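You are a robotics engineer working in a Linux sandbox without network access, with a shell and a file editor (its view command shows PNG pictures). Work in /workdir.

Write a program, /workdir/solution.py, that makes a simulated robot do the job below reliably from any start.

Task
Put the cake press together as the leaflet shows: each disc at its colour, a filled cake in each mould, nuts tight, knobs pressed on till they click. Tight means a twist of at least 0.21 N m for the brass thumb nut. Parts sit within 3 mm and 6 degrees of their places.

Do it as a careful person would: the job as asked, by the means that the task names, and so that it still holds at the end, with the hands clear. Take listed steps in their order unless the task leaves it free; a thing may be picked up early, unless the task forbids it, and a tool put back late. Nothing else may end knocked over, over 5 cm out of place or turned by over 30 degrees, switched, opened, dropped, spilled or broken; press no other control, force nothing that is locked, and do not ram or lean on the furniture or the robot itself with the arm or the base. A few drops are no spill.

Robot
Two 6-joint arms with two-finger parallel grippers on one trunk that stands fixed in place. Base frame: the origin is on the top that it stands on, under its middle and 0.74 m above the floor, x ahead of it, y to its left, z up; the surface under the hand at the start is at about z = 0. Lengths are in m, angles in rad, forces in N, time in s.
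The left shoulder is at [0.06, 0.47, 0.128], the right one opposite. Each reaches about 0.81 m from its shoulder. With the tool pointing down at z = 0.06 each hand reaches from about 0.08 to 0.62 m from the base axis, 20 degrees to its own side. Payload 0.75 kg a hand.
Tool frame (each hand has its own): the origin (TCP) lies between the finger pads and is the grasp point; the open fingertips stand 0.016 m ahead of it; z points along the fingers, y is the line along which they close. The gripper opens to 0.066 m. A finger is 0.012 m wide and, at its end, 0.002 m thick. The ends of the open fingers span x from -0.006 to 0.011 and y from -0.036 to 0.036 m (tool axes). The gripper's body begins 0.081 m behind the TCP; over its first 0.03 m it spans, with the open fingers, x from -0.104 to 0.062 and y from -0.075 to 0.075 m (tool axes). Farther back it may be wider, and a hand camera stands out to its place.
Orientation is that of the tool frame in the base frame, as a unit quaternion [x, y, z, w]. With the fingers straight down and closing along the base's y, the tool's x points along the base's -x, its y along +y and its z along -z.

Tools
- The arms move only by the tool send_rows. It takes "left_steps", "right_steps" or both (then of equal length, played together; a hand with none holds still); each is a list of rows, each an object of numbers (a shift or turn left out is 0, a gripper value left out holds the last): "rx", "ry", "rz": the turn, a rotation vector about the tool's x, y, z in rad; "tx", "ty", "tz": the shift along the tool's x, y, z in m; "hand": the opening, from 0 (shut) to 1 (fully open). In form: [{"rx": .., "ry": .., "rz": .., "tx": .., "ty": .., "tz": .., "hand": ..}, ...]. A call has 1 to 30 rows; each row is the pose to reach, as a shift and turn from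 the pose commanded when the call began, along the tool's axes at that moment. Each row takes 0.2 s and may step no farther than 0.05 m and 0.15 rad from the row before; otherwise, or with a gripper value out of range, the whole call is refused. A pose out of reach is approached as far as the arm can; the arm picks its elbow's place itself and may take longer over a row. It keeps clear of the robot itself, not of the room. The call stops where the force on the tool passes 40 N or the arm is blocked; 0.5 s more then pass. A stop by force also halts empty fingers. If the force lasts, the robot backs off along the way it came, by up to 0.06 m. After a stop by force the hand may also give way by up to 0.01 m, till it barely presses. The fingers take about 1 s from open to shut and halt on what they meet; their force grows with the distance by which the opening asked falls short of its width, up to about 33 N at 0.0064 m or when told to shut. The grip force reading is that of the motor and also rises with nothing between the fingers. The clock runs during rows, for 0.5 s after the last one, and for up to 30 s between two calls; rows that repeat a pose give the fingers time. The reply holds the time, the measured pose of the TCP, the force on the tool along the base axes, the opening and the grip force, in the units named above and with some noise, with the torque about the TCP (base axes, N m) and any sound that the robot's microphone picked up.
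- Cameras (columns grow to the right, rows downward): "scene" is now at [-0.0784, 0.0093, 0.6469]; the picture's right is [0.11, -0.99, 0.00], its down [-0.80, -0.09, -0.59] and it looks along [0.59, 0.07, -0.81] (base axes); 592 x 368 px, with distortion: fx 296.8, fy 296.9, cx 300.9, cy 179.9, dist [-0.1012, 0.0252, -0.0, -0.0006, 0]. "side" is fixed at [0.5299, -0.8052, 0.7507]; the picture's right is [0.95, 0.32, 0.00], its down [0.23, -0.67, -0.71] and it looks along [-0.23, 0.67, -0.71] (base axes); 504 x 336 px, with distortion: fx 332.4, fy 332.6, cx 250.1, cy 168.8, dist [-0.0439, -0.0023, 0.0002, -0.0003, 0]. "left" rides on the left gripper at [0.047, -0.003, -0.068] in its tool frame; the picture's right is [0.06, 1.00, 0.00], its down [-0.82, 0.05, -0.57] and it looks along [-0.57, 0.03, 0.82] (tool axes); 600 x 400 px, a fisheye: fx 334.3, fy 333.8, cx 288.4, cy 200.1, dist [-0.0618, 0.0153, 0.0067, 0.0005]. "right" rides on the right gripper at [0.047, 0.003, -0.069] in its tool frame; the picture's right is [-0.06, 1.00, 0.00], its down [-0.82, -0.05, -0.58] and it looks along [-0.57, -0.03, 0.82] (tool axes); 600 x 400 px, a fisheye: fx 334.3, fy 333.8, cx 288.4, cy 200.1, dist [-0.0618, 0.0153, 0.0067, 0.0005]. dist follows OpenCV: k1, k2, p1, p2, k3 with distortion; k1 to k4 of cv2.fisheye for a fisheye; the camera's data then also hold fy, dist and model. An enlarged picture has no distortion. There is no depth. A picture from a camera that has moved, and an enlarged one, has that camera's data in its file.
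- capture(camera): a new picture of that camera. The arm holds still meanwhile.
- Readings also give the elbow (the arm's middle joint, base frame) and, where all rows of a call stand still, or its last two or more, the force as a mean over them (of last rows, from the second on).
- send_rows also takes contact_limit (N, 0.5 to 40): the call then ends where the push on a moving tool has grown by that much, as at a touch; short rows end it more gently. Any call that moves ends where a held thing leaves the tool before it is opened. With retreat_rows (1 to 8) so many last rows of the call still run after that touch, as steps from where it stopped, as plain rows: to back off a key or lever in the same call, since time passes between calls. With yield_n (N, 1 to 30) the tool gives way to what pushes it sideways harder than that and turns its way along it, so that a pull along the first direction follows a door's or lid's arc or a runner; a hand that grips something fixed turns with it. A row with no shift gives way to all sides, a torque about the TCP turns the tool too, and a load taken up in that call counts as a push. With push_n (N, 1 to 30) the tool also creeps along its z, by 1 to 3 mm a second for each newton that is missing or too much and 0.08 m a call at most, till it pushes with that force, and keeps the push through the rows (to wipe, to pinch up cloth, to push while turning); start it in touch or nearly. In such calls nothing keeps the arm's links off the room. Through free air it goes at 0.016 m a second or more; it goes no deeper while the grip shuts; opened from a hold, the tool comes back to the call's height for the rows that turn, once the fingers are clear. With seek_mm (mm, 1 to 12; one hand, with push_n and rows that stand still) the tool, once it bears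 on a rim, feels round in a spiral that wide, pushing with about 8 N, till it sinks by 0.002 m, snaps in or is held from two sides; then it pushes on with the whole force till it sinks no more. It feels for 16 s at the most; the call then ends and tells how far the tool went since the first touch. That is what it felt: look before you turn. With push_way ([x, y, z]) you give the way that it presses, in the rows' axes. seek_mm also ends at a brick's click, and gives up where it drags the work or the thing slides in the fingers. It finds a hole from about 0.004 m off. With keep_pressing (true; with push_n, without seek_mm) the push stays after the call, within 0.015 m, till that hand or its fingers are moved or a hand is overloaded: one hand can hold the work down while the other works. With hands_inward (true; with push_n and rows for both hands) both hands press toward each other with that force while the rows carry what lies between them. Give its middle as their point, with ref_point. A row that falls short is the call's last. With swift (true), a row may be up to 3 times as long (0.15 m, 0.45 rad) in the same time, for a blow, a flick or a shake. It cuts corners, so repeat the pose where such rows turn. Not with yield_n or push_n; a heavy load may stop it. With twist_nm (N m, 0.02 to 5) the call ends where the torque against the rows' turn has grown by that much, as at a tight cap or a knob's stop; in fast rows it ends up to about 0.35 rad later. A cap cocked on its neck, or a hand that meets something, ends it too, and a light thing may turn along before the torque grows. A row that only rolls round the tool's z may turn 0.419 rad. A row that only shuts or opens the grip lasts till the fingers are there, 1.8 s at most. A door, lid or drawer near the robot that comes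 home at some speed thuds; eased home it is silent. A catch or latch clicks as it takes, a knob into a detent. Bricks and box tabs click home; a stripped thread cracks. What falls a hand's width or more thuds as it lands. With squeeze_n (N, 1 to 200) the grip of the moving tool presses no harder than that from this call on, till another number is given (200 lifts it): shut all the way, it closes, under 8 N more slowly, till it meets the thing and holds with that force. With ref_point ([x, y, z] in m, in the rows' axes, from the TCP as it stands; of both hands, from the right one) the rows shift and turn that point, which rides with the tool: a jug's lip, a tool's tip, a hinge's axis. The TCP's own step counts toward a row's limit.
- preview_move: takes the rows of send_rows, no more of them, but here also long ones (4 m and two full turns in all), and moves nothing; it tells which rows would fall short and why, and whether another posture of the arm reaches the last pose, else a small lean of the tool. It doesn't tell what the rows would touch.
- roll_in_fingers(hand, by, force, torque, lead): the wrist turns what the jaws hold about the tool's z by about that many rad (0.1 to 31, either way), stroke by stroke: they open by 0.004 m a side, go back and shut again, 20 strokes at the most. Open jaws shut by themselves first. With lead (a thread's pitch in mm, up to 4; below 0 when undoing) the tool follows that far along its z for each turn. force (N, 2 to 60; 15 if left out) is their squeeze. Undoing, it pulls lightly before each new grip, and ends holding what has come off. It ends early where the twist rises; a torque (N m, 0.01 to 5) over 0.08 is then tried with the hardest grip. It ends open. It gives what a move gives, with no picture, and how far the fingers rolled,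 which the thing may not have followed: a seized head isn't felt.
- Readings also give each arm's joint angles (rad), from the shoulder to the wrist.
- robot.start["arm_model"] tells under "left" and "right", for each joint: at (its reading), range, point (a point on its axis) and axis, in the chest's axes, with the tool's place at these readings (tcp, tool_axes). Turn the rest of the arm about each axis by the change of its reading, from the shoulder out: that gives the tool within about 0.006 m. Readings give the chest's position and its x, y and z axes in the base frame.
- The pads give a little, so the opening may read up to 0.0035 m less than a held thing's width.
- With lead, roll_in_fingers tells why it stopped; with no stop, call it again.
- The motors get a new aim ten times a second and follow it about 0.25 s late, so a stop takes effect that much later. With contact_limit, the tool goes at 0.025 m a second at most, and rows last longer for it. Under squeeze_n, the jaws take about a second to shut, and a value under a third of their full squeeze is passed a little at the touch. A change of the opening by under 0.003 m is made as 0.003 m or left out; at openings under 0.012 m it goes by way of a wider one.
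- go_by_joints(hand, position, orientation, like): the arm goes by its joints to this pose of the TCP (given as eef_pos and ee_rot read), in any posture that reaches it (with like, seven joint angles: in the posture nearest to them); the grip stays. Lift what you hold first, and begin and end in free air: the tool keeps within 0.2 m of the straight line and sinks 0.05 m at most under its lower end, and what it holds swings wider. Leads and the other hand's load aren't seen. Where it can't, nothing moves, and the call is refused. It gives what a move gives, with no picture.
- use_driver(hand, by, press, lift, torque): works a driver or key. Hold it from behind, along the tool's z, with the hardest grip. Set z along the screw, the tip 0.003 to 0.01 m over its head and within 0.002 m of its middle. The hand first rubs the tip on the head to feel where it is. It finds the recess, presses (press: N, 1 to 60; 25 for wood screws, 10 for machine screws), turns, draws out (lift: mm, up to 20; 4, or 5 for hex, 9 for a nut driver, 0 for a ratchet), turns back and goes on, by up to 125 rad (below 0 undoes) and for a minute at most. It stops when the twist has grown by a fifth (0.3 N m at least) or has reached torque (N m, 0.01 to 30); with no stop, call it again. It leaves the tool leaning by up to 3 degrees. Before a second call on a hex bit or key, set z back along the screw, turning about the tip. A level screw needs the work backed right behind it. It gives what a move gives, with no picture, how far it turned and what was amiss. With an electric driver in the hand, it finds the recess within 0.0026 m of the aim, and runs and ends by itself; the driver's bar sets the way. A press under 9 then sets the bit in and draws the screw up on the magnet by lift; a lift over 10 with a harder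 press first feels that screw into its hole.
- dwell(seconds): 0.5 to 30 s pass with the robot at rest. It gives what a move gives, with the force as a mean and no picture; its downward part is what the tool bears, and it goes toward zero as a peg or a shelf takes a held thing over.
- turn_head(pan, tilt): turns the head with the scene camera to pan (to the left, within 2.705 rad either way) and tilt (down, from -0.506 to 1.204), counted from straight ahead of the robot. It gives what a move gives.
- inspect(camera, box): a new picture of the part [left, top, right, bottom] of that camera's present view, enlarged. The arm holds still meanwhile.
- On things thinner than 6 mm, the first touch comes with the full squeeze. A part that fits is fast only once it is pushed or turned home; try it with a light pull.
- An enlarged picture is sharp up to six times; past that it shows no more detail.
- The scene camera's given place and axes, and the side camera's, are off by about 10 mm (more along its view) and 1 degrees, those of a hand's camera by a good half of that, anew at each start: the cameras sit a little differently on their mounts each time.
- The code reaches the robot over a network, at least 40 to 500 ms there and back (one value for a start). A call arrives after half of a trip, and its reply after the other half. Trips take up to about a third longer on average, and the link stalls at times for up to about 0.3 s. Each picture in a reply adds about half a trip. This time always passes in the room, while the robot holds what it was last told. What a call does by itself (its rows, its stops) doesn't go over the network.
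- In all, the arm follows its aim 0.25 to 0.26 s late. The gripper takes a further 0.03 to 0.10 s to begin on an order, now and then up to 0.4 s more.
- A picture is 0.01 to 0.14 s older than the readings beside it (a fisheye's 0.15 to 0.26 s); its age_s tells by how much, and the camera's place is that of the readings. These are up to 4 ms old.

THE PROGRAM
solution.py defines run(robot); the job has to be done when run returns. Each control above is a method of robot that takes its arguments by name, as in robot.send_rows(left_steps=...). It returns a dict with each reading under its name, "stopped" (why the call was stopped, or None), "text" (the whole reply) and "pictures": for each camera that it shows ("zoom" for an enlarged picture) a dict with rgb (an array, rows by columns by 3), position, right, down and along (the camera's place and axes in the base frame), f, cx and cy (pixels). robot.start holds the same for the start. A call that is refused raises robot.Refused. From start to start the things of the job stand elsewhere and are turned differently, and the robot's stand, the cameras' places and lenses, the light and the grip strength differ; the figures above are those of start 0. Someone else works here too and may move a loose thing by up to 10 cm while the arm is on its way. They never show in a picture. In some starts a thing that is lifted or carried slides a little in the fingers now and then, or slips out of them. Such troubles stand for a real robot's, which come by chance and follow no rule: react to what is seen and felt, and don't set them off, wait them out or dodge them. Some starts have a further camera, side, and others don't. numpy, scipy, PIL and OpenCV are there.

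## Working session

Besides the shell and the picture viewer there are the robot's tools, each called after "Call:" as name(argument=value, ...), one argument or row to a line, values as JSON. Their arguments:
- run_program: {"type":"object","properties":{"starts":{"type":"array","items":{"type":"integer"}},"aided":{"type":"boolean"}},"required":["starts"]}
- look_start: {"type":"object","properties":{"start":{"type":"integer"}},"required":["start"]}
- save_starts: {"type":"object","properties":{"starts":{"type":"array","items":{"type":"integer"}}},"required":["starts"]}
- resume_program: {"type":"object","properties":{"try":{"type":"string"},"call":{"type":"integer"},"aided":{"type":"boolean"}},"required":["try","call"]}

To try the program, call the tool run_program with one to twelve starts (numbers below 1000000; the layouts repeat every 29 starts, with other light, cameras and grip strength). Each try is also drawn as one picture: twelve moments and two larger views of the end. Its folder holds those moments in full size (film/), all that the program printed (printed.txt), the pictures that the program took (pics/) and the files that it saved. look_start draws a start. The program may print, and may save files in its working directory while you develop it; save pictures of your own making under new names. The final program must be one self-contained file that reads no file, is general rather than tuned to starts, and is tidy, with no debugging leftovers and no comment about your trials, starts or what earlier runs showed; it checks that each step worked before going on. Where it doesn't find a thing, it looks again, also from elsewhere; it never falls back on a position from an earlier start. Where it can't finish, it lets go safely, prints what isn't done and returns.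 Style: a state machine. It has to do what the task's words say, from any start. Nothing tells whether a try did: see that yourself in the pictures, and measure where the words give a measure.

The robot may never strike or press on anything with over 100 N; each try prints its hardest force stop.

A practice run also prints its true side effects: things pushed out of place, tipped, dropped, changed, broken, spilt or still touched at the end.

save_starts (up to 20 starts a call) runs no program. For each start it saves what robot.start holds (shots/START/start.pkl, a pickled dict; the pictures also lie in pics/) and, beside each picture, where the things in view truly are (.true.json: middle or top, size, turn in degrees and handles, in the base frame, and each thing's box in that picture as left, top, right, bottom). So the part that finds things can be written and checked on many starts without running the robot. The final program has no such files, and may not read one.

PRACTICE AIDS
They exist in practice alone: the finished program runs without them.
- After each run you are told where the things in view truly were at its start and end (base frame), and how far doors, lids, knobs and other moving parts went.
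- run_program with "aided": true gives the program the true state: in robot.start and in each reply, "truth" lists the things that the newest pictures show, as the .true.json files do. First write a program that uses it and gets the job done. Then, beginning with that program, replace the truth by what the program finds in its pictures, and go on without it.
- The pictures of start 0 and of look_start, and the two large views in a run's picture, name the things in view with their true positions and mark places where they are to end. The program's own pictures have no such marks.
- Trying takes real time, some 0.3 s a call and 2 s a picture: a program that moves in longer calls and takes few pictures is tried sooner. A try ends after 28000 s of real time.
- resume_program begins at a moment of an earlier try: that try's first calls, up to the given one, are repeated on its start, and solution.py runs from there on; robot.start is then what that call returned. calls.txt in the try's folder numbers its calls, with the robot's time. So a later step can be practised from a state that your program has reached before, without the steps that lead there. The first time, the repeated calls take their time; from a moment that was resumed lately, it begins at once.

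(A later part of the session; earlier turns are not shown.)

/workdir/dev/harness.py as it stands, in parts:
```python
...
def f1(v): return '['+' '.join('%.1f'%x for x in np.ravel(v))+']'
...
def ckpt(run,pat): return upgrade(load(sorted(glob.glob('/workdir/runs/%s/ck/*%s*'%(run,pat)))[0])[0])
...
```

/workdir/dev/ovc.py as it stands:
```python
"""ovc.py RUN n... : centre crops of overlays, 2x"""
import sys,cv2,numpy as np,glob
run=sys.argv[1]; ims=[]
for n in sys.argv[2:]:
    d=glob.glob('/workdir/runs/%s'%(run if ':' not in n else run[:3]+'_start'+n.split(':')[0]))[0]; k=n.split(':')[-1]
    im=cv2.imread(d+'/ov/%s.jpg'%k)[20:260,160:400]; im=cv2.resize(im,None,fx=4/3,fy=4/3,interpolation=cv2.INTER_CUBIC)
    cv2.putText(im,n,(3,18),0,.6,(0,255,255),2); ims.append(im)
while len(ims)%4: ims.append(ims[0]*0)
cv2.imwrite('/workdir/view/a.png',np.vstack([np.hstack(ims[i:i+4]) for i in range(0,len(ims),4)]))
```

```bash
cd /workdir && cat src/50_bench.py src/35_measure.py
```

```text
# ---------------------------------------------------------------------------
# What stands where on the table
# ---------------------------------------------------------------------------

class Bench:
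    """The plate, the fixtures and the parts, as last seen."""

    def __init__(self, robot):
        self.robot = robot
        self.stand = Thing(STAND, np.eye(4))
        self.plate = None
        self.marks = []
        self.furniture = [self.stand, Thing(MAST, MAST_POSE), Thing(WALL, np.eye(4))]
        self.loose = []
        self.seated = {}
        self.ghosts = []   # what looked like parts, but was not there at a closer look
        self.head_error = np.eye(4)
        self.first_levels = None   # the first overview, to tell what has changed since

    @property
    def fixtures(self):
        return [*self.furniture, self.plate, *self.seated.values()]

    @property
    def things(self):
        return self.fixtures + self.loose

    @property
    def complete(self):
        return not any(self.missing(kind) for kind in KINDS)

    def all_but(self, *excepted):
        return [thing for thing in self.things if thing not in excepted]

    def seat_of(self, kind, index):
        return self.plate.frame @ upright(0, kind.places[index] * MM, kind.seat)

    def strays(self, part, index):
        """How far the foot and the top of a part stand beside the axis of its seat."""
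        return apply(part.frame, [0 * UP, part.kind.height * UP])[:, :2] - self.seat_of(part.kind, index)[:2, 3]

    def on_plate(self, part):
        return self.plate.distance(part.place * (1, 1, 0) + 0.005 * UP) < 0

    def missing(self, kind):
        """How many parts of a kind are neither in place nor known to lie on the table."""
        return len(kind.places) - sum(thing.kind is kind for thing in self.things)

    def enlarged(self, box):
        view = View(self.robot.inspect(camera="scene", box=[int(edge) for edge in box])["pictures"]["zoom"])
        view.camera = self.head_error @ view.given
        return view

    def overview(self):
        """The table from above, pieced together from enlarged pictures of the head's camera."""
        size = View(self.robot.start["pictures"]["scene"]).size
        corners = [np.array(corner) * size * 0.317 for corner in itertools.product(range(3), repeat=2)]
        tiles = [self.enlarged([*corner, *(corner + 0.365 * size)]) for corner in corners]
        if self.plate is None:
            self.find_plate(from_above(tiles))
            for tile in tiles:
                tile.camera = self.head_error @ tile.given
        plan = from_above(tiles)
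        levels = np.log(plan.rgb * plan.gain + 0.05)
        if self.first_levels is None:
            self.first_levels = levels
        plan.changed = unexplained(plan, length(levels - self.first_levels) > 0.6, self.seated.values())
        return plan

    def find_plate(self, plan):
        """Finds the plate and, by it and the feet of the arms, how the head's camera truly sits."""
        shifts = span(0.045, 0.003)
        trials = twists(x=shifts, y=shifts, z=span(0.024, 0.008), rz=span(3 * DEG, DEG))
        motion, match, _ = register([self.stand], plan, upright(0.06, 0), (0.03, 0.03, 0.02, 0, 0, 0.03),
                                    trials=trials, blur=3)
        camera = inverse(motion) @ plan.camera

        bluish = (plan.rgb * plan.gain) @ (-1, 0, 1) > 0
        cover = cv2.blur(np.float32(bluish & ~plan.blocked), (320, 100))
        row, column = np.unravel_index(cover.argmax(), cover.shape)
        x, y, _ = plan.on_level([column, row], 0.016)[0]
        shifts = span(0.03, 0.003)
        trials = twists(x=shifts, y=shifts, rz=span(20 * DEG, DEG))
        plate = measure(Thing(PLATE, upright(x + 0.007, y)), plan, (0.03, 0.03, 0.02, 0.03, 0.03, 0.3),
                        trials=trials, blur=3, tries=3)
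        if min(match, plate.match) < 0.3:
            raise Setback("the base plate was not found")

        x, y, _ = apply(inverse(motion), plate.place)
        placings = ((self.stand.moved(motion), lambda twist: inverse(nudged(camera, twist[:6]))),
                    (plate, lambda twist: inverse(nudged(camera, twist[:6]))
                     @ upright(x + twist[6], y + twist[7], 0, twist[8])))
        outlines, pixels = [], []
        for thing, placing in placings:
            edges = visible_edges(thing, plan, ())
            pixels.append(plan.project(edges[:, :3]))
            outlines.append(Outline(plan, apply(inverse(thing.frame), edges[:, :3]),
                                    edges[:, 3:] @ thing.frame[:3, :3], placing))
        spread = np.array([0.03] * 8 + [1.0])
        twist = least_squares(lambda twist: np.concatenate(
            [(outline.pixels(twist) - seen).ravel() for outline, seen in zip(outlines, pixels)]
            + [twist / spread]), np.zeros(9)).x
        twist, _ = fit(outlines, twist, spread, (5, 4, 3, 3, 2, 2, 1.5))
        self.head_error = nudged(camera, twist[:6]) @ inverse(plan.camera)
        self.plate = Thing(PLATE, upright(x + twist[6], y + twist[7], 0, twist[8]))

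    def read_marks(self, plan):
        patches = [[(MARK_X, y + aside, 16) for aside in range(-12, 13, 4)] for y in STATIONS]
        self.marks = [colour_at(plan, apply(self.plate.frame, np.array(patch) * MM)) for patch in patches]

    def find_leaflet(self, plan):
        """The leaflet is the largest pale patch behind the plate; its lower edge is on the table."""
        colours = plan.rgb * plan.gain
        pale = (colours[..., 2] > 0.78 * colours[..., 1]) & (colours[..., 1] > 0.5)
        pale = cv2.morphologyEx(np.uint8(pale), cv2.MORPH_CLOSE, np.ones((5, 5)))
        xs, ys = np.arange(self.plate.place[0] + 0.08, TABLE[1, 0], MM), np.arange(*TABLE[:, 1], MM)
        grid = np.dstack([*np.meshgrid(xs, ys, indexing="ij"), np.zeros((len(xs), len(ys)))])
        cover = cv2.blur(sample(np.float32(pale), plan.project(grid)), (420, 1))
        rows = np.nonzero(cover.max(1) > 0.9)[0]
        if len(rows):
            middle = ys[cover[rows[0]:rows[0] + 10].sum(0).argmax()]
            frame = pose(rotation([0, LEAFLET_LEAN, 0]), [xs[rows[0]], middle, 0])
            self.furniture.append(Thing(LEAFLET, frame))

    def find_tray(self):
        """The tray lies under the row of cakes."""
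        cakes = np.array([part.place[:2] for part in self.loose if part.kind is CAKE])
        if len(cakes) == len(CAKE.places):
            way = np.linalg.svd(cakes - cakes.mean(0))[2][0]
            self.furniture.append(Thing(TRAY, upright(*cakes.mean(0), 0, np.arctan2(way[1], way[0]))))

    def confirms(self, plan, part):
        """Whether the plan shows the part where it is thought to be."""
        seen = measure(part, plan, (0.002, 0.002, 0, 0, 0, 0), self.things)
        return seen.match > 0.5 and length(seen.place - part.place) < 0.003

    def admit(self, found):
        """Adds found parts that are missing and that stand apart from all else, the best matches first."""
        for part in sorted(found, key=lambda part: -part.match):
            free = all(thing.distance(part.centre) > 0.008 for thing in self.things if thing.shape is not TRAY)
            haunted = any(ghost.kind is part.kind and length(ghost.centre - part.centre) < 0.02
                          and part.match < SURE for ghost in self.ghosts)
            if free and not haunted and self.missing(part.kind):
                self.loose.append(part)

    def take_stock(self, plan):
        """Adds what the plan shows of the missing parts."""
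        found = [part for kind in filter(self.missing, KINDS) for part in find_upright(plan, kind, self.fixtures)]
        self.admit(part for part in found if part.match > SURE)
        if not self.complete:
            self.admit(found + find_strays(plan, list(filter(self.missing, KINDS)), self.things))


SURE = 0.7   # a match that leaves no doubt about what is seen
COCKED = 9 * DEG
GOLDEN_ANGLE = 2.39996   # steps of this turn spread evenly round a circle


def visible_edges(thing, view, others):
    """The thing's edges, in the room's frame, that the view shows past the other things."""
    eye = view.camera[:3, 3]
    points, tangents = thing.shape.outline(apply(inverse(thing.frame), eye))
    points, tangents = apply(thing.frame, points), tangents @ thing.frame[:3, :3].T
    seen = view.shows(view.project(points))
    for other in others:
        if other is not thing and seen.any():
            back = inverse(other.frame)
            seen[seen] = ~other.shape.hides(apply(back, eye), apply(back, points[seen]), 1.5 * MM)
    return np.hstack([points, tangents])[seen]


def span(limit, step):
    return np.arange(-round(limit / step), round(limit / step) + 1) * step


def twists(**spans):
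    """All twists that combine the given values of x, y, z, rx, ry and rz."""
    values = [spans.get(name, (0,)) for name in ("x", "y", "z", "rx", "ry", "rz")]
    return np.array(list(itertools.product(*values)), float)


def register(things, view, pivot, spread, others=(), trials=None, blur=2.0, tries=1):
    """The motion that brings the things to where the view shows them.

    They may shift along and turn about the pivot's axes, each by about its spread. The fit
    begins with the trial twists that look most like the picture. Returns the motion, the
    share of the outline that the picture bears out, and the twist's covariance.
    """
    others = [other for other in others if other not in things]
    spread = np.maximum(spread, 1e-7)
    before, back = inverse(view.camera) @ pivot, inverse(pivot)

    def motion(twist):
        return pivot @ nudged(np.eye(4), twist) @ back

    def outline_at(twist):
        moved = [thing.moved(motion(twist)) for thing in things]
        edges = np.vstack([visible_edges(thing, view, moved + others) for thing in moved])
        undo = back @ inverse(motion(twist))
        return Outline(view, apply(undo, edges[:, :3]), edges[:, 3:] @ undo[:3, :3].T,
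                       lambda unknowns: before @ nudged(np.eye(4), unknowns))

    starts = [np.zeros(6)]
    if trials is not None:
        outline = outline_at(starts[0]).thinned(200)
        if len(outline.points):
            starts = outline.promising(trials, blur, tries)
    best = np.eye(4), 0.0, np.diag(spread ** 2)
    roughness = things[0].shape.roughness
    for twist in starts:
        for reaches in ((2.5 * blur, 2 * blur, 1.5 * blur, 3), (3, 2, 2, 1.5)):
            outline = outline_at(twist)
            twist, covariance = fit([outline], twist, spread, np.maximum(reaches, 1.5 * roughness ** 2))
        if len(outline.points) >= 12:
            match = outline.matched(twist, 1.2 * roughness).sum() / (len(outline.points) + 6)
            if match > best[1]:
                best = motion(twist), match, covariance
    return best


def measure(thing, view, spread, others=(), axes=None, **search):
    """The thing where the view shows it; it turns about its own origin."""
    motion, match, _ = register([thing], view, pose(axes, thing.place), spread, others, **search)
    return replace(thing.moved(motion), match=match)


def nut_by_lobes(nut, view, spread, axes=None, **spans):
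    """The nut where a view from close by shows its lobes. It is sought over the spans, at any turn."""
    seen = measure(replace(nut, shape=LOBED_NUT), view, (*spread, 0.5), axes=axes,
                   trials=twists(rz=span(12 * DEG, 6 * DEG), **spans), tries=4)
    return replace(seen, shape=nut.shape)


def best_of(sights):
    return max(sights, key=lambda seen: seen.match)


def shows_pattern(disc, view):
    """Whether the face that a disc turns upward has the fine relief of a pattern."""
    steps = span(0.02, 0.0004)
    grid = np.dstack([*np.meshgrid(steps, steps), np.full((len(steps), len(steps)), 0.006)])
    face = np.log(sample(view.rgb, view.project(disc.centre + grid)).sum(-1) + 10)
    relief = np.abs(cv2.GaussianBlur(face, (0, 0), 1) - cv2.GaussianBlur(face, (0, 0), 3))
    return np.percentile(relief[np.abs(length(grid[..., :2]) - 0.015) < 0.004], 85) > 0.02


def sharpened(part, view):
    """The measured part with what only a view from close by tells: a nut's lobes, and which side of a disc is up."""
    close = view.close_to(part.centre)
    if close and part.kind is NUT:
        return best_of([part, nut_by_lobes(part, view, (0.0005, 0.0005, 0.0005, 0, 0), part.frame[:3, :3])])
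    if part.kind is DISC and not part.on_side and part.fallen == (not close or shows_pattern(part, view)):
        return replace(part, frame=part.frame @ pose(rotation([np.pi, 0, 0]), DISC.height * UP))
    return part


def floor_at(x, y, things):
    """The height of the flat surface on which a part would rest at a spot."""
    return max((z for z in (TRAY_FLOOR, BAR.height, DISC.seat) for thing in things
                if thing.distance([x, y, z - MM]) < 0), default=0)


def best_rest(part, view, others):
    """The part in that of its resting poses on a flat floor near its place which the view bears out best."""
    x, y, _ = part.centre
    shifts, sights = span(0.012, 0.002), []
    for frame in part.kind.resting_poses((x, y, floor_at(x, y, others)), 20):
        guess = replace(part, frame=frame)
        trials = twists(x=shifts, y=shifts, rz=span(7 * DEG * guess.on_side, 7 * DEG))
        motion, match, _ = register([guess], view, upright(x, y), (0.01, 0.01, 0, 0, 0, 0.3 * guess.on_side),
                                    others, trials, blur=2.5, tries=1 if guess.on_side else 3)
        sights.append(replace(guess.moved(motion), match=match))
    return best_of(sights)


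def set_on(part, eye, things):
    """The part, moved along the line of sight till it touches the table or one of the things."""
    sight = part.centre - eye
    shifts = np.arange(-0.03, 0.06, MM)[:, None] * sight / sight[2]
    points = part_balls(part)[:, :3] + shifts[:, None]
    gaps = np.min([points[..., 2], *(thing.distance(points) for thing in things)], (0, 2))
    return replace(part, frame=shifted(part.frame, shifts[(shifts[:, 2] - 10 * np.minimum(gaps, 0)).argmin()]))


def best_slant(part, view, others):
    """The part at whatever slant the view bears out best, as when it leans on something."""
    kind, centre = part.kind, part.centre
    shifts = twists(x=span(0.014, 0.002), y=span(0.014, 0.002))[:, :3] @ view.camera[:3, :3].T
    offsets = view.project(centre + shifts) - view.project(centre)
    blur, guesses = max(2, round(length(offsets[1] - offsets[0]) / 2)), []
    for index, height in enumerate(np.linspace(1, -1, 400)):
        turn = rotation(GOLDEN_ANGLE * index * UP) @ rotation([np.arccos(height), 0, 0])
        guess = replace(part, frame=pose(turn, centre - turn @ kind.middle))
        edges = visible_edges(guess, view, ())
        outline = Outline(view, edges[:, :3], edges[:, 3:], inverse).thinned(100)
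        if len(edges):
            pixels, normals = outline.drawn(view.camera)
            scores = view.agreement(pixels + offsets[:, None], normals, blur).mean(1)
            guesses.append(replace(guess, frame=shifted(guess.frame, shifts[scores.argmax()]), match=scores.max()))
    sights = []
    for guess in sorted(guesses, key=lambda guess: -guess.match)[:12]:
        motion, match, _ = register([guess], view, pose(guess.frame[:3, :3], guess.centre),
                                    (0.006, 0.006, 0.006, 0.15, 0.15, 0), others, blur=blur)
        sights.append(replace(guess.moved(motion), match=match))
    return best_of(sights)


def best_pose(part, view, others):
    """The part as the view shows it: at rest on a flat floor, unless it clearly leans on something near it."""
    resting = sharpened(best_rest(part, view, others), view)
    reach = max(part.kind.height, part.kind.width)
    if resting.match > 0.8 or all(other.distance(part.centre) > reach for other in others):
        return resting
    leaning = sharpened(best_slant(part, view, others), view)
    if not view.close_to(leaning.centre):
        leaning = set_on(leaning, view.camera[:3, 3], others)
    return leaning if leaning.match > max(resting.match + 0.12, 0.6) else resting


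def part_in_fingers(part, view, tool):
    """The held part where the view shows it: as it was grasped, unless it has clearly slid or turned."""
    kind, axes = part.kind, tool[:3, :3]
    if kind is CAKE:
        return measure(part, view, (0.003, 0, 0, 0, 0, 0), axes=axes, trials=twists(x=span(0.004, 0.0005)))
    if kind is NUT:
        side = unit(np.cross(axes[:, 1], part.axis))
        axes = np.c_[side, np.cross(part.axis, side), part.axis]
        sights = [nut_by_lobes(part, view, (0.003, 0.0005, 0, 0, 0), axes, x=span(0.002, 0.0005)),
                  nut_by_lobes(part, view, (0.005, 0.0005, 0.01, 0.01, 0.3), axes,
                               x=span(0.008, 0.001), z=span(0.006, 0.002), ry=span(0.42, 0.07))]
    else:
        yaw = 0.02 * (kind is BAR)
        slides = twists(x=span(0.005, 0.0005), z=np.arange(-0.002, max(kind.height - kind.hold, 0.0145), MM))
        slides[:, 0] -= slides[:, 2] * axes[2, 0]
        sights = [measure(part, view, (0.003, 0.001 * (kind is BAR), 0, 0, 0, yaw), axes=axes),
                  *(measure(part, view, (0.005, 0.0005, 0.02, 0.005, 0.1, yaw), axes=axes, trials=trials, tries=3)
                    for trials in (None, slides))]
    return reduce(lambda best, seen: seen if seen.match > best.match + 0.1 else best, sights)


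def nut_on_stud(nut, seat, view):
    """The nut on the stud of that seat, where the view shows it: straight, unless it clearly hangs askew."""
    nut = replace(nut, frame=upright(*seat[:2, 3], nut.place[2]))
    shifts, tilts = span(0.001, 0.001), span(0.56, 0.07)
    straight = nut_by_lobes(nut, view, (0.001, 0.001, 0.01, 0, 0), x=shifts, y=shifts, z=span(0.005, 0.001))
    if straight.match > SURE:
        return straight
    askew = nut_by_lobes(nut, view, (0.003, 0.003, 0.01, 0.3, 0.3), x=2 * shifts, y=2 * shifts, z=3 * shifts,
                         rx=tilts, ry=tilts)
    return askew if askew.tilt > COCKED and askew.match > straight.match + 0.08 else straight


def cake_in(mould, view):
    """The cake that lies in the mould, where the view shows it, or None if the mould is empty."""
    cake = Thing(SUNK_CAKE, upright(*mould.place[:2], CAKE.seat), CAKE)
    colour = colour_at(view, apply(cake.frame, Shape().circle(12, 24).points))
    if colour.max() < 0.25 or hue_gap(colour, PASTRY) > 0.09:
        return None
    return measure(cake, view.unshaded(), (0.003, 0.003, 0, 0, 0, 0), [Thing(MOULD_MOUTH, mould.frame)],
                   trials=twists(x=span(0.004, 0.001), y=span(0.004, 0.001)))


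def colour_at(view, points):
    """The median colour at points of the room, with the table's wood as the measure."""
    pixels = view.project(np.reshape(points, (1, -1, 3)))
    return np.median(sample(view.rgb, pixels)[0], 0) * view.gain


def hue_gap(colour, other):
    """The angle between two colours, whatever their brightness."""
    return float(np.arccos(np.clip(unit(np.add(colour, 0.02)) @ unit(np.add(other, 0.02)), -1, 1)))


def colour_of(part, view):
    radius, height = (0.018, 0.012) if part.kind is BAR else part.kind.ring
    if part.fallen:
        height = part.kind.middle[2]
    return colour_at(view, apply(part.frame, Shape().circle(0.65 * radius / MM, height / MM).points))


def colour_suits(kind, colour):
    """Whether a part of this kind can have that colour."""
    bright = colour.max()
    glints = bright > 0.95
    return {DISC: bright > 0.25 and colour.min() < 0.7 * bright and hue_gap(colour, WOOD) > 0.15,
            MOULD: 0.1 < bright < 0.75 and hue_gap(colour, WOOD) < 0.25,
            CAKE: bright > 0.5 and hue_gap(colour, PASTRY) < 0.08,
            PLUNGER: bright > 0.65 and hue_gap(colour, (1, 0.95, 0.86)) < 0.1,
            BAR: bright > 0.35 and hue_gap(colour, (1, 0.96, 0.9)) < 0.12,
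            NUT: bright > 0.25 and hue_gap(colour, (0.8, 0.67, 0.27)) < 0.2 + 0.1 * glints
            and (glints or hue_gap(colour, WOOD) > 0.08),
            KNOB: bright < 0.45 and hue_gap(colour, (1, 0.95, 0.88)) < 0.15}[kind]


def from_above(views):
    """The table as views from one eye show it, redrawn at a millimetre a pixel."""
    eye = views[0].camera[:3, 3]
    low, high = TABLE[0] - 0.03, TABLE[1] + 0.05
    xs, ys = (np.arange(high[axis], low[axis], -MM) for axis in (0, 1))
    grid = np.dstack([*np.meshgrid(xs, ys, indexing="ij"), np.zeros((len(xs), len(ys)))])
    rgb, depth = np.zeros(grid.shape, np.float32), np.zeros(grid.shape[:2])
    for view in views:
        pixels = view.project(grid)
        inside = np.minimum(pixels, view.size - 1 - pixels).min(-1) * view.shows(pixels, 1)
        better = inside > depth
        rgb[better], depth[better] = sample(view.rgb, pixels)[better], inside[better]
    plan = View({"rgb": rgb, "f": eye[2] / MM, "position": eye,
                 "cx": (high[1] - eye[1]) / MM, "cy": (high[0] - eye[0]) / MM,
                 "right": (0, -1, 0), "down": (-1, 0, 0), "along": (0, 0, -1)}, blur=0.3)
    plan.blocked = cv2.dilate(np.uint8(depth <= 0), np.ones((5, 5))) > 0
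    return plan


def ring_centres(plan, radius, height, count):
    """Where the table from above looks most like a circle of that radius and height."""
    eye = plan.camera[:3, 3]
    size = radius / MM * eye[2] / (eye[2] - height)
    x, y = np.meshgrid(*[span(size + 6, 1)] * 2)
    band = np.exp(-0.5 * ((np.hypot(x, y) - size) / 2) ** 2)
    angle = 2 * np.arctan2(y, x)
    score = sum(cv2.filter2D(plan.directions(1.0)[..., index], -1, band * wave(angle))
                for index, wave in enumerate((np.cos, np.sin)))
    rows, columns = np.nonzero((score == cv2.dilate(score, np.ones((7, 7)))) & (score > 0))
    best = np.argsort(-score[rows, columns])[:count]
    return plan.on_level(np.c_[columns[best], rows[best]], height)


def on_table(places, margin=0.0):
    places = np.asarray(places)[..., :2]
    return ((TABLE[0] + margin < places) & (places < TABLE[1] - margin)).all(-1)


def unexplained(plan, mask, things):
    """What of a mask lies on the table and is not covered by one of the things."""
    rows, columns = np.nonzero(mask & ~plan.blocked)
    points = plan.on_level(np.c_[columns, rows], 0)
    free = on_table(points + (0.02, 0, 0), 0.04)
    for thing in things:
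        back = inverse(thing.frame)
        free[free] = ~thing.shape.hides(apply(back, plan.camera[:3, 3]), apply(back, points[free]), 0.004)
    mask = np.zeros_like(mask)
    mask[rows[free], columns[free]] = True
    return mask


def strange_spots(plan, things, count=8):
    """Where the plan shows something on the table that is neither bare wood nor one of the things."""
    not_wood = unit(plan.rgb * plan.gain + 0.02) @ unit(WOOD + 0.02) < np.cos(0.09)
    cover = np.float32(unexplained(plan, not_wood, things) | not_wood & plan.changed)
    cover = cv2.GaussianBlur(cover, (0, 0), 10) - cv2.GaussianBlur(cover, (0, 0), 30)
    rows, columns = np.nonzero((cover == cv2.dilate(cover, np.ones((21, 21)))) & (cover > 0.2))
    best = np.argsort(-cover[rows, columns])[:count]
    return plan.on_level(np.c_[columns[best], rows[best]], 0.018)


def recognised(part, plan):
    """Whether the part's outline and colour are good enough for its kind. Notes its colour."""
    part.colour = colour_of(part, plan)
    shades = (1, 0.6) if part.on_side else (1,)
    return part.match > 0.45 and any(colour_suits(part.kind, part.colour / shade) for shade in shades)


def find_upright(plan, kind, fixtures):
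    """What looks like parts of a kind that stand on the table or the tray."""
    radius, height = kind.ring
    floor = TRAY_FLOOR * (kind is CAKE and all(thing.shape is not TRAY for thing in fixtures))
    trials = twists(x=span(0.008, 0.002), y=span(0.008, 0.002))
    if kind is BAR:
        trials = twists(rz=span(np.pi / 2, 0.5 * DEG))
    found = []
    for x, y, _ in ring_centres(plan, radius, floor + height, 200):
        part = Thing(kind.shape, upright(x, y, floor or floor_at(x, y, fixtures)), kind)
        known = any(other.match > SURE and other.distance(part.place + 0.006 * UP) < 0 for other in found)
        if not known and on_table(part.place) and colour_suits(kind, colour_of(part, plan)):
            part = measure(part, plan, (0.01, 0.01, 0, 0, 0, 3 * (kind is BAR)), fixtures, trials=trials, tries=3)
            if recognised(part, plan):
                found.append(part)
    return found


def find_strays(plan, kinds, things):
    """What looks like parts of these kinds, however they lie, where the known things don't explain the plan."""
    parts = [best_pose(Thing(kind.shape, pose(place=spot - kind.middle), kind), plan, things)
             for spot in strange_spots(plan, things) for kind in kinds]
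    return [part for part in parts if recognised(part, plan)]
```

```bash
cd /workdir/dev; grep -an "" ../runs/059_start0/log.txt | sed -n '/disc 2/,$p' | cut -c1-170 | head -60
```

```text
91:CHOOSE #155 t=285 cpu=3.7 disc 2 left to [110.0 -60.0] from [278.7 242.6 0.0] lean 0 cost 7.0
92:    ov59 find_part disc m=0.76 [0.5 -0.1 -0.8 0.0 0.0 -0.0]
93:    ov60 find_part disc m=0.80 [-0.1 -0.2 -0.3 -0.0 0.0 0.0]
94:  APPROACH #155 t=300 cpu=0.4 
95:  GRASP #161 t=306 cpu=0.0 w=50.2 part-goal [169.3 302.4 14.4]
96:    ov61 part_in_fingers disc m=0.85 [-0.2 0.0 0.0 0.0 0.0 0.0]
97:    ov62 <genexpr> disc m=0.87 [-0.1 -0.1 0.0 0.8 7.8 0.0]
98:    ov63 <genexpr> disc m=0.87 [-0.1 -0.1 0.0 0.9 7.8 0.0]
99:    ov64 part_in_fingers disc m=0.91 [-0.2 0.0 0.0 -0.0 0.0 0.0]
100:    ov65 <genexpr> disc m=0.91 [-0.1 0.0 -0.1 -0.7 8.0 -0.0]
101:    ov66 <genexpr> disc m=0.89 [-0.1 0.0 -0.1 -0.8 8.0 0.0]
102:    ov67 part_in_fingers disc m=0.86 [-0.2 0.0 -0.0 0.0 -0.0 0.0]
103:    ov68 <genexpr> disc m=0.86 [-0.1 0.0 -0.1 0.5 8.8 -0.0]
104:    ov69 <genexpr> disc m=0.86 [-0.1 0.0 -0.1 0.5 8.8 -0.0]
105:  CARRY #164 t=323 cpu=0.9 w=50.2 part-goal [-1.3 0.0 24.7]
106:    ov70 part_in_fingers disc m=0.87 [-0.2 0.0 0.0 -0.0 0.0 0.0]
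107:    ov71 <genexpr> disc m=0.89 [-0.2 0.1 0.1 -1.1 6.3 -0.0]
108:    ov72 <genexpr> disc m=0.89 [-0.2 0.1 0.1 -1.2 6.8 -0.0]
109:  ALIGN #173 t=326 cpu=0.1 w=50.2 part-goal [-0.0 0.4 3.3]
110:  LOWER #175 t=327 cpu=0.0 
111:  RELEASE #176 t=331 cpu=0.0 
112:    ov73 find_placed disc m=0.86 [-0.1 -0.0 -0.0 0.0 -0.0 0.0]
113:  VERIFY #178 t=331 cpu=0.1 part-goal [-0.3 0.4 -0.0] tilt 0.0 TRUE [1.0 1.0 0.0] tilt 0
114:CHOOSE #179 t=331 cpu=0.9 disc 2 right final from [109.7 -59.6 -0.0] lean 10 cost 3.0
115:    ov74 find_part disc m=0.78 [0.6 0.7 -0.4 -0.0 0.0 0.0]
116:    ov75 find_part disc m=0.86 [0.1 0.3 0.1 -0.0 0.0 -0.0]
117:  APPROACH #179 t=358 cpu=0.4 
118:  GRASP #189 t=365 cpu=0.0 w=50.2 part-goal [-189.1 57.8 -0.9]
119:    ov76 part_in_fingers disc m=0.83 [-0.4 -0.0 -0.0 -0.0 -0.0 -0.0]
120:    ov77 <genexpr> disc m=0.81 [-0.1 0.1 -0.4 -0.3 17.9 -0.0]
121:    ov78 <genexpr> disc m=0.81 [-0.1 0.1 -0.3 -0.2 18.3 -0.0]
122:    ov79 part_in_fingers disc m=0.80 [-0.5 -0.0 -0.0 -0.0 -0.0 -0.0]
123:    ov80 <genexpr> disc m=0.79 [-0.2 0.0 -0.4 0.3 8.5 0.0]
124:    ov81 <genexpr> disc m=0.78 [-0.2 0.0 -0.4 0.3 9.9 0.0]
125:    ov82 part_in_fingers disc m=0.73 [-0.2 0.0 0.0 0.0 0.0 0.0]
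126:    ov83 <genexpr> disc m=0.77 [-0.3 0.1 0.2 0.4 -1.3 0.0]
127:    ov84 <genexpr> disc m=0.75 [-0.3 0.1 0.2 0.4 -3.1 0.0]
128:  CARRY #192 t=377 cpu=0.5 w=50.2 part-goal [-0.1 -0.2 18.2]
129:    ov85 part_in_fingers disc m=0.73 [-0.1 0.0 0.0 0.0 0.0 0.0]
130:    ov86 <genexpr> disc m=0.72 [-0.3 0.1 0.2 0.3 -9.6 0.0]
131:    ov87 <genexpr> disc m=0.74 [-7.7 -0.8 7.8 -0.8 -109.4 -0.0]
132:    ov88 part_in_fingers disc m=0.63 [-0.1 0.0 0.0 0.0 0.0 0.0]
133:    ov89 <genexpr> disc m=0.70 [-0.4 0.0 -0.4 0.8 -31.2 0.0]
134:    ov90 <genexpr> disc m=0.74 [-7.6 -0.9 9.4 -0.3 -71.5 -0.0]
135:  ALIGN #201 t=382 cpu=0.2 w=50.2 part-goal [0.3 0.4 9.8]
136:  LOWER #205 t=384 cpu=0.0 
137:  RELEASE #206 t=387 cpu=0.0 
138:    ov91 find_placed disc m=0.59 [-4.7 -3.1 -1.1 0.0 -0.0 0.0]
139:!! Setback in VERIFY: the disc does not sit in its place
140:  VERIFY #208 t=387 cpu=0.1 part-goal [-4.7 -2.7 -1.1] tilt 0.0 TRUE [-5.4 -6.2 5.0] tilt 11
141:  RECOVER #209 t=389 cpu=0.0 
142:  SURVEY #211 t=401 cpu=1.9 
143:  CALIBRATE #223 t=401 cpu=0.0 
144:  SEARCH #223 t=401 cpu=0.0 
145:CHOOSE #223 t=401 cpu=4.3 disc 2 right final from [294.8 -119.5 14.9] lean 0 cost 7.0
146:    ov92 find_part disc m=0.62 [2.0 2.0 0.2 -0.0 -0.0 0.0]
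147:    ov93 best_slant disc m=0.62 [0.4 -0.6 0.2 9.9 -101.1 -0.0]
148:    ov94 best_slant disc m=0.61 [-0.2 0.5 0.4 -33.0 -63.4 0.0]
149:    ov95 best_slant disc m=0.64 [0.6 -0.1 2.3 -48.3 -143.0 -0.0]
150:    ov96 best_slant disc m=0.63 [0.3 0.0 0.4 32.1 -114.6 0.0]
```

```bash
cd /workdir/dev && python ovc.py 059_start0 88 89 90 91 && grep -an "" ../runs/059_start0/log.txt | sed -n '151,400p' | grep -v best_slant | cut -c1-170 | head -50
```

```text
159:    ov105 find_part disc m=0.54 [-0.9 -3.7 0.0 -0.0 -0.0 0.0]
172:  APPROACH #223 t=425 cpu=3.0 
173:!! Setback in CHOOSE: no disc can be taken
174:CHOOSE #230 t=425 cpu=0.8 
175:  RECOVER #230 t=429 cpu=0.0 
176:  SURVEY #232 t=440 cpu=1.9 
177:  CALIBRATE #244 t=440 cpu=0.0 
178:  SEARCH #244 t=440 cpu=0.0 
179:!! Setback in CHOOSE: no disc can be taken
180:CHOOSE #244 t=440 cpu=0.8 
181:  RECOVER #244 t=440 cpu=0.0 
182:  SURVEY #244 t=440 cpu=1.8 
183:  CALIBRATE #253 t=440 cpu=0.0 
184:  SEARCH #253 t=440 cpu=0.0 
185:!! Setback in CHOOSE: no disc can be taken
186:CHOOSE #253 t=440 cpu=0.8 
187:  RECOVER #253 t=440 cpu=0.0 
188:  SURVEY #253 t=440 cpu=1.7 
189:  CALIBRATE #262 t=440 cpu=0.0 
190:  SEARCH #262 t=440 cpu=0.0 
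191:!! Setback in CHOOSE: no disc can be taken
192:CHOOSE #262 t=440 cpu=0.8 
```

View /workdir/view/a.png

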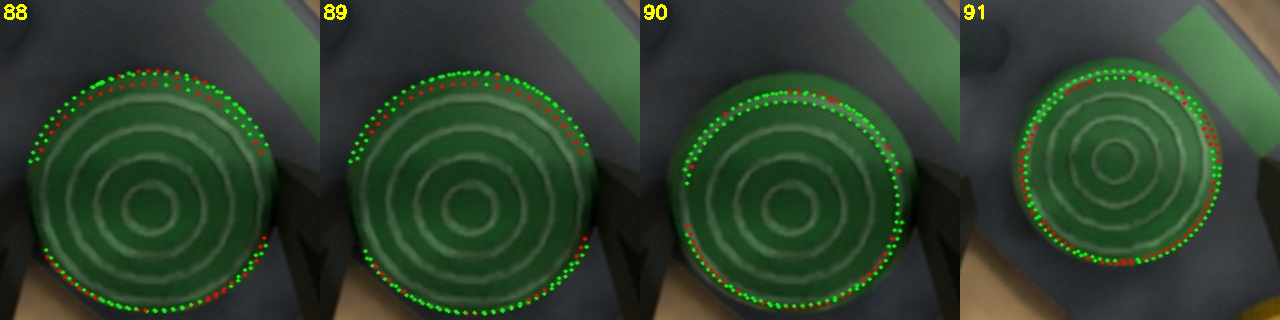

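```bash
cd /workdir/dev; sed -n '145,173p' ../runs/059_start0/log.txt | cut -c1-120; python - <<'E'
from harness import *
A=ckpt('059_start0','0230_CHOOSE')
for p in A.bench.loose:
    if p.kind is DISC: print(f1(p.place*1e3),f1(p.centre*1e3),p.tilt/DEG,p.match,f1(p.axis*100))
for r,k in (('059_start1',BAR),('059_start3',DISC)):
    A=ckpt(r,'END')
    for p in A.bench.loose+A.bench.ghosts:
        if p.kind is k: print(r,f1(p.place*1e3),f1(p.centre*1e3),p.tilt/DEG,p.match,f1(p.axis*100),p in A.bench.ghosts)
E
grep -an "" ../runs/059_start3/log.txt | sed -n '/DROP/,$p' | grep -v best_slant | cut -c1-150 | head -50; cat ../src/20_shapes.py | sed -n '85,154p'
```

```text
CHOOSE #223 t=401 cpu=4.3 disc 2 right final from [294.8 -119.5 14.9] lean 0 cost 7.0
    ov92 find_part disc m=0.62 [2.0 2.0 0.2 -0.0 -0.0 0.0]
    ov93 best_slant disc m=0.62 [0.4 -0.6 0.2 9.9 -101.1 -0.0]
    ov94 best_slant disc m=0.61 [-0.2 0.5 0.4 -33.0 -63.4 0.0]
    ov95 best_slant disc m=0.64 [0.6 -0.1 2.3 -48.3 -143.0 -0.0]
    ov96 best_slant disc m=0.63 [0.3 0.0 0.4 32.1 -114.6 0.0]
    ov97 best_slant disc m=0.58 [-0.1 -0.1 -1.6 -20.4 -13.9 0.0]
    ov98 best_slant disc m=0.64 [0.0 0.1 -1.0 11.1 -1.2 0.0]
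    ov99 best_slant disc m=0.61 [0.2 0.0 0.1 16.5 -82.7 -0.0]
    ov100 best_slant disc m=0.65 [-0.3 0.4 -1.0 -61.1 -76.1 0.0]
    ov101 best_slant disc m=0.59 [-0.0 -0.5 1.5 -0.4 1.4 0.0]
    ov102 best_slant disc m=0.61 [0.3 -0.5 -0.8 -19.9 64.2 0.0]
    ov103 best_slant disc m=0.66 [0.1 0.1 -0.5 13.8 -44.1 -0.0]
    ov104 best_slant disc m=0.59 [1.3 -0.8 -4.3 49.5 -149.1 0.0]
    ov105 find_part disc m=0.54 [-0.9 -3.7 0.0 -0.0 -0.0 0.0]
    ov106 best_slant disc m=0.62 [0.8 -0.6 -2.0 -65.6 -120.8 0.0]
    ov107 best_slant disc m=0.68 [-0.8 -0.4 -3.2 8.6 -19.4 -0.0]
    ov108 best_slant disc m=0.60 [0.8 -0.0 -2.3 -18.5 -133.0 -0.0]
    ov109 best_slant disc m=0.81 [-0.1 -2.7 -4.5 -253.2 -58.5 0.0]
    ov110 best_slant disc m=0.70 [-0.9 -0.0 -4.2 37.2 59.8 0.0]
    ov111 best_slant disc m=0.73 [0.1 0.5 -5.3 3.3 -57.7 -0.0]
    ov112 best_slant disc m=0.70 [0.6 -0.7 -2.7 -100.3 -14.1 0.0]
    ov113 best_slant disc m=0.63 [0.4 -0.9 -1.3 -84.9 -34.5 0.0]
    ov114 best_slant disc m=0.69 [-1.0 -0.3 -3.0 -60.6 50.9 -0.0]
    ov115 best_slant disc m=0.76 [-0.8 -0.2 -5.6 -71.6 61.9 -0.0]
    ov116 best_slant disc m=0.76 [-1.3 0.4 -5.4 59.8 141.9 0.0]
    ov117 best_slant disc m=0.57 [-0.8 -0.6 -3.8 -58.2 11.0 -0.0]
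  APPROACH #223 t=425 cpu=3.0 
!! Setback in CHOOSE: no disc can be taken
[299.8 -115.0 10.2] [296.9 -117.6 15.4] 36.25759287984938 0.7407407407407407 [-43.6 -39.9 80.6]
059_start1 [209.3 -54.8 78.9] [204.0 -55.0 76.1] 117.24569164381431 0.9047619047619048 [-88.8 -3.6 -45.8] False
059_start3 [230.3 183.1 3.7] [233.9 186.5 7.9] 49.97696714693136 0.7388888888888889 [56.1 52.1 64.3] False
84:DROP disc at [233.5 191.4 64.9] -> [('red pattern disc', '[300.0 48.0 23.0]', 0), ('yellow pattern disc', '[300.0 -34.0 23.0]', 0), ('green pattern
85:!! Setback in CARRY: FORCED DROP of the disc
86:  CARRY #138 t=322 cpu=0.5 w=0.0 part-goal [122.9 240.7 65.1]
87:  RECOVER #147 t=326 cpu=0.0 
88:  SURVEY #149 t=333 cpu=5.3 
89:  CALIBRATE #160 t=333 cpu=0.0 
90:  SEARCH #160 t=333 cpu=0.0 
91:CHOOSE #160 t=333 cpu=4.0 disc 2 left final from [235.0 188.2 -0.0] lean 20 cost 8.5
92:    ov59 find_part disc m=0.57 [-1.7 -8.3 -0.2 0.0 0.0 0.0]
105:    ov72 find_part disc m=0.60 [0.2 -0.6 -0.2 0.0 -0.0 -0.0]
118:  APPROACH #160 t=366 cpu=3.0 
119:!! Setback in CHOOSE: no disc can be taken
120:CHOOSE #168 t=366 cpu=0.8 
121:  RECOVER #168 t=371 cpu=0.0 
122:  SURVEY #170 t=383 cpu=5.6 
123:  CALIBRATE #182 t=383 cpu=0.0 
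124:  SEARCH #182 t=383 cpu=0.0 
125:CHOOSE #182 t=383 cpu=4.2 disc 2 left final from [235.0 188.2 -0.0] lean 20 cost 8.5
126:    ov85 find_part disc m=0.61 [-1.8 -7.8 -0.2 0.0 -0.0 0.0]
139:    ov98 find_part disc m=0.57 [0.2 -0.8 -0.2 0.0 0.0 -0.0]
152:  APPROACH #182 t=416 cpu=3.1 
153:!! Setback in CHOOSE: no disc can be taken
154:CHOOSE #190 t=416 cpu=0.8 
155:  RECOVER #190 t=421 cpu=0.0 
156:  SURVEY #192 t=433 cpu=5.6 
157:  CALIBRATE #204 t=433 cpu=0.0 
158:  SEARCH #204 t=433 cpu=0.0 
159:CHOOSE #204 t=433 cpu=4.3 disc 2 left final from [235.1 188.2 -0.0] lean 20 cost 8.5
160:    ov111 find_part disc m=0.54 [-2.7 -4.4 0.1 -0.0 0.0 -0.0]
173:  APPROACH #204 t=460 cpu=1.5 
        points, tangents = points[seen], tangents[seen]
        if self.skin is not None:
            points, tangents = map(np.vstack, zip((points, tangents), self.silhouette(eye)))
        return points, tangents

    def silhouette(self, eye):
        """Evenly spaced points round the smooth body as seen from the eye, and the tangents there."""
        sight = self.skin.mean(0) - eye
        across = np.linalg.svd(sight[None])[2][1:]
        flat = (self.skin - eye) @ across.T * (sight @ sight / ((self.skin - eye) @ sight))[:, None] / MM
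        rim = cv2.convexHull(np.float32(flat), returnPoints=False)[:, 0]
        rim = np.r_[rim, rim[0]]
        way = np.r_[0, np.cumsum(length(np.diff(flat[rim], axis=0)))]
        steps = np.linspace(0, way[-1], int(way[-1] / self.spacing), endpoint=False)
        points = np.array([np.interp(steps, way, values) for values in self.skin[rim].T]).T
        rays = unit(points - eye)
        return points, unit(np.roll(rays, -1, 0) - np.roll(rays, 1, 0))

    def hides(self, eye, points, margin):
        """Which points the solids, grown by the margin, hide from the eye."""
        way = points - eye
        way[np.abs(way) < 1e-9] = 1e-9
        hidden = np.zeros(len(points), bool)
        skin = 0.15 * MM
        for x, y, radius, low, high, bore in self.cylinders:
            ends = (np.array([[low + skin], [high - skin]]) - eye[2]) / way[:, 2]
            enter, leave = circle_crossings(eye[:2] - (x, y), way[:, :2], radius + margin)
            enter = np.maximum(np.maximum(enter, ends.min(0)), 0)
            leave = np.minimum(np.minimum(leave, ends.max(0)), 1)
            inside = enter < leave
            if bore:
                first, last = circle_crossings(eye[:2] - (x, y), way[:, :2], bore - margin)
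                inside &= (enter < first) | (leave > last)
            hidden |= inside
        for box in self.boxes:
            grown = box + np.array([[-1], [1]]) * [margin, margin, -skin]
            ends = (grown[:, None] - eye) / way
            hidden |= np.maximum(ends.min(0).max(1), 0) < np.minimum(ends.max(0).min(1), 1)
        return hidden

    def bounds(self):
        """The lowest and the highest corner of a box round the solids."""
        corners = [corner for box in self.boxes for corner in box]
        for x, y, radius, low, high, _ in self.cylinders:
            corners += [(x - radius, y - radius, low), (x + radius, y + radius, high)]
        return np.min(corners, 0), np.max(corners, 0)

    def distance(self, points):
        """How far each point is from the solids, counting bores as filled."""
        nearest = np.full(points.shape[:-1], np.inf)
        for x, y, radius, low, high, _ in self.cylinders:
            across = np.hypot(points[..., 0] - x, points[..., 1] - y) - radius
            along = np.maximum(low - points[..., 2], points[..., 2] - high)
            outside = np.hypot(np.maximum(across, 0), np.maximum(along, 0))
            nearest = np.minimum(nearest, outside + np.minimum(np.maximum(across, along), 0))
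        for box in self.boxes:
            excess = np.maximum(box[0] - points, points - box[1])
            outside = length(np.maximum(excess, 0))
            nearest = np.minimum(nearest, outside + np.minimum(excess.max(-1), 0))
        return nearest


def circle_crossings(start, ways, radius):
    """Where lines from one start enter and leave a circle about the origin."""
    square = (ways ** 2).sum(1)
    middle = -(ways @ start) / square
    half = np.sqrt(np.maximum(middle ** 2 - (start @ start - radius ** 2) / square, 0))
    return middle - half, middle + half
```

```bash
cd /workdir/dev && python ovc.py 059_start0 92 105 109 115 && cp ../view/a.png ../view/a1.png && sed -n '92,118p' ../runs/059_start3/log.txt | cut -c1-100 | sort -t= -k2 -r | head -5 && python ovc.py 059_start3 59 72 73 74 && python - <<'E'
import cv2,numpy as np
cv2.imwrite('/workdir/view/a.png',np.vstack([cv2.imread('/workdir/view/a1.png'),cv2.imread('/workdir/view/a.png')]))
E
```

```text
  APPROACH #160 t=366 cpu=3.0 
    ov74 best_slant disc m=0.68 [-0.7 1.2 -1.1 -17.8 86.8 0.0]
    ov73 best_slant disc m=0.68 [-0.0 1.1 -0.4 13.1 -78.3 -0.0]
    ov82 best_slant disc m=0.67 [1.7 0.0 4.0 -50.0 89.0 0.0]
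    ov81 best_slant disc m=0.67 [0.4 1.1 2.1 -79.9 6.1 -0.0]
```

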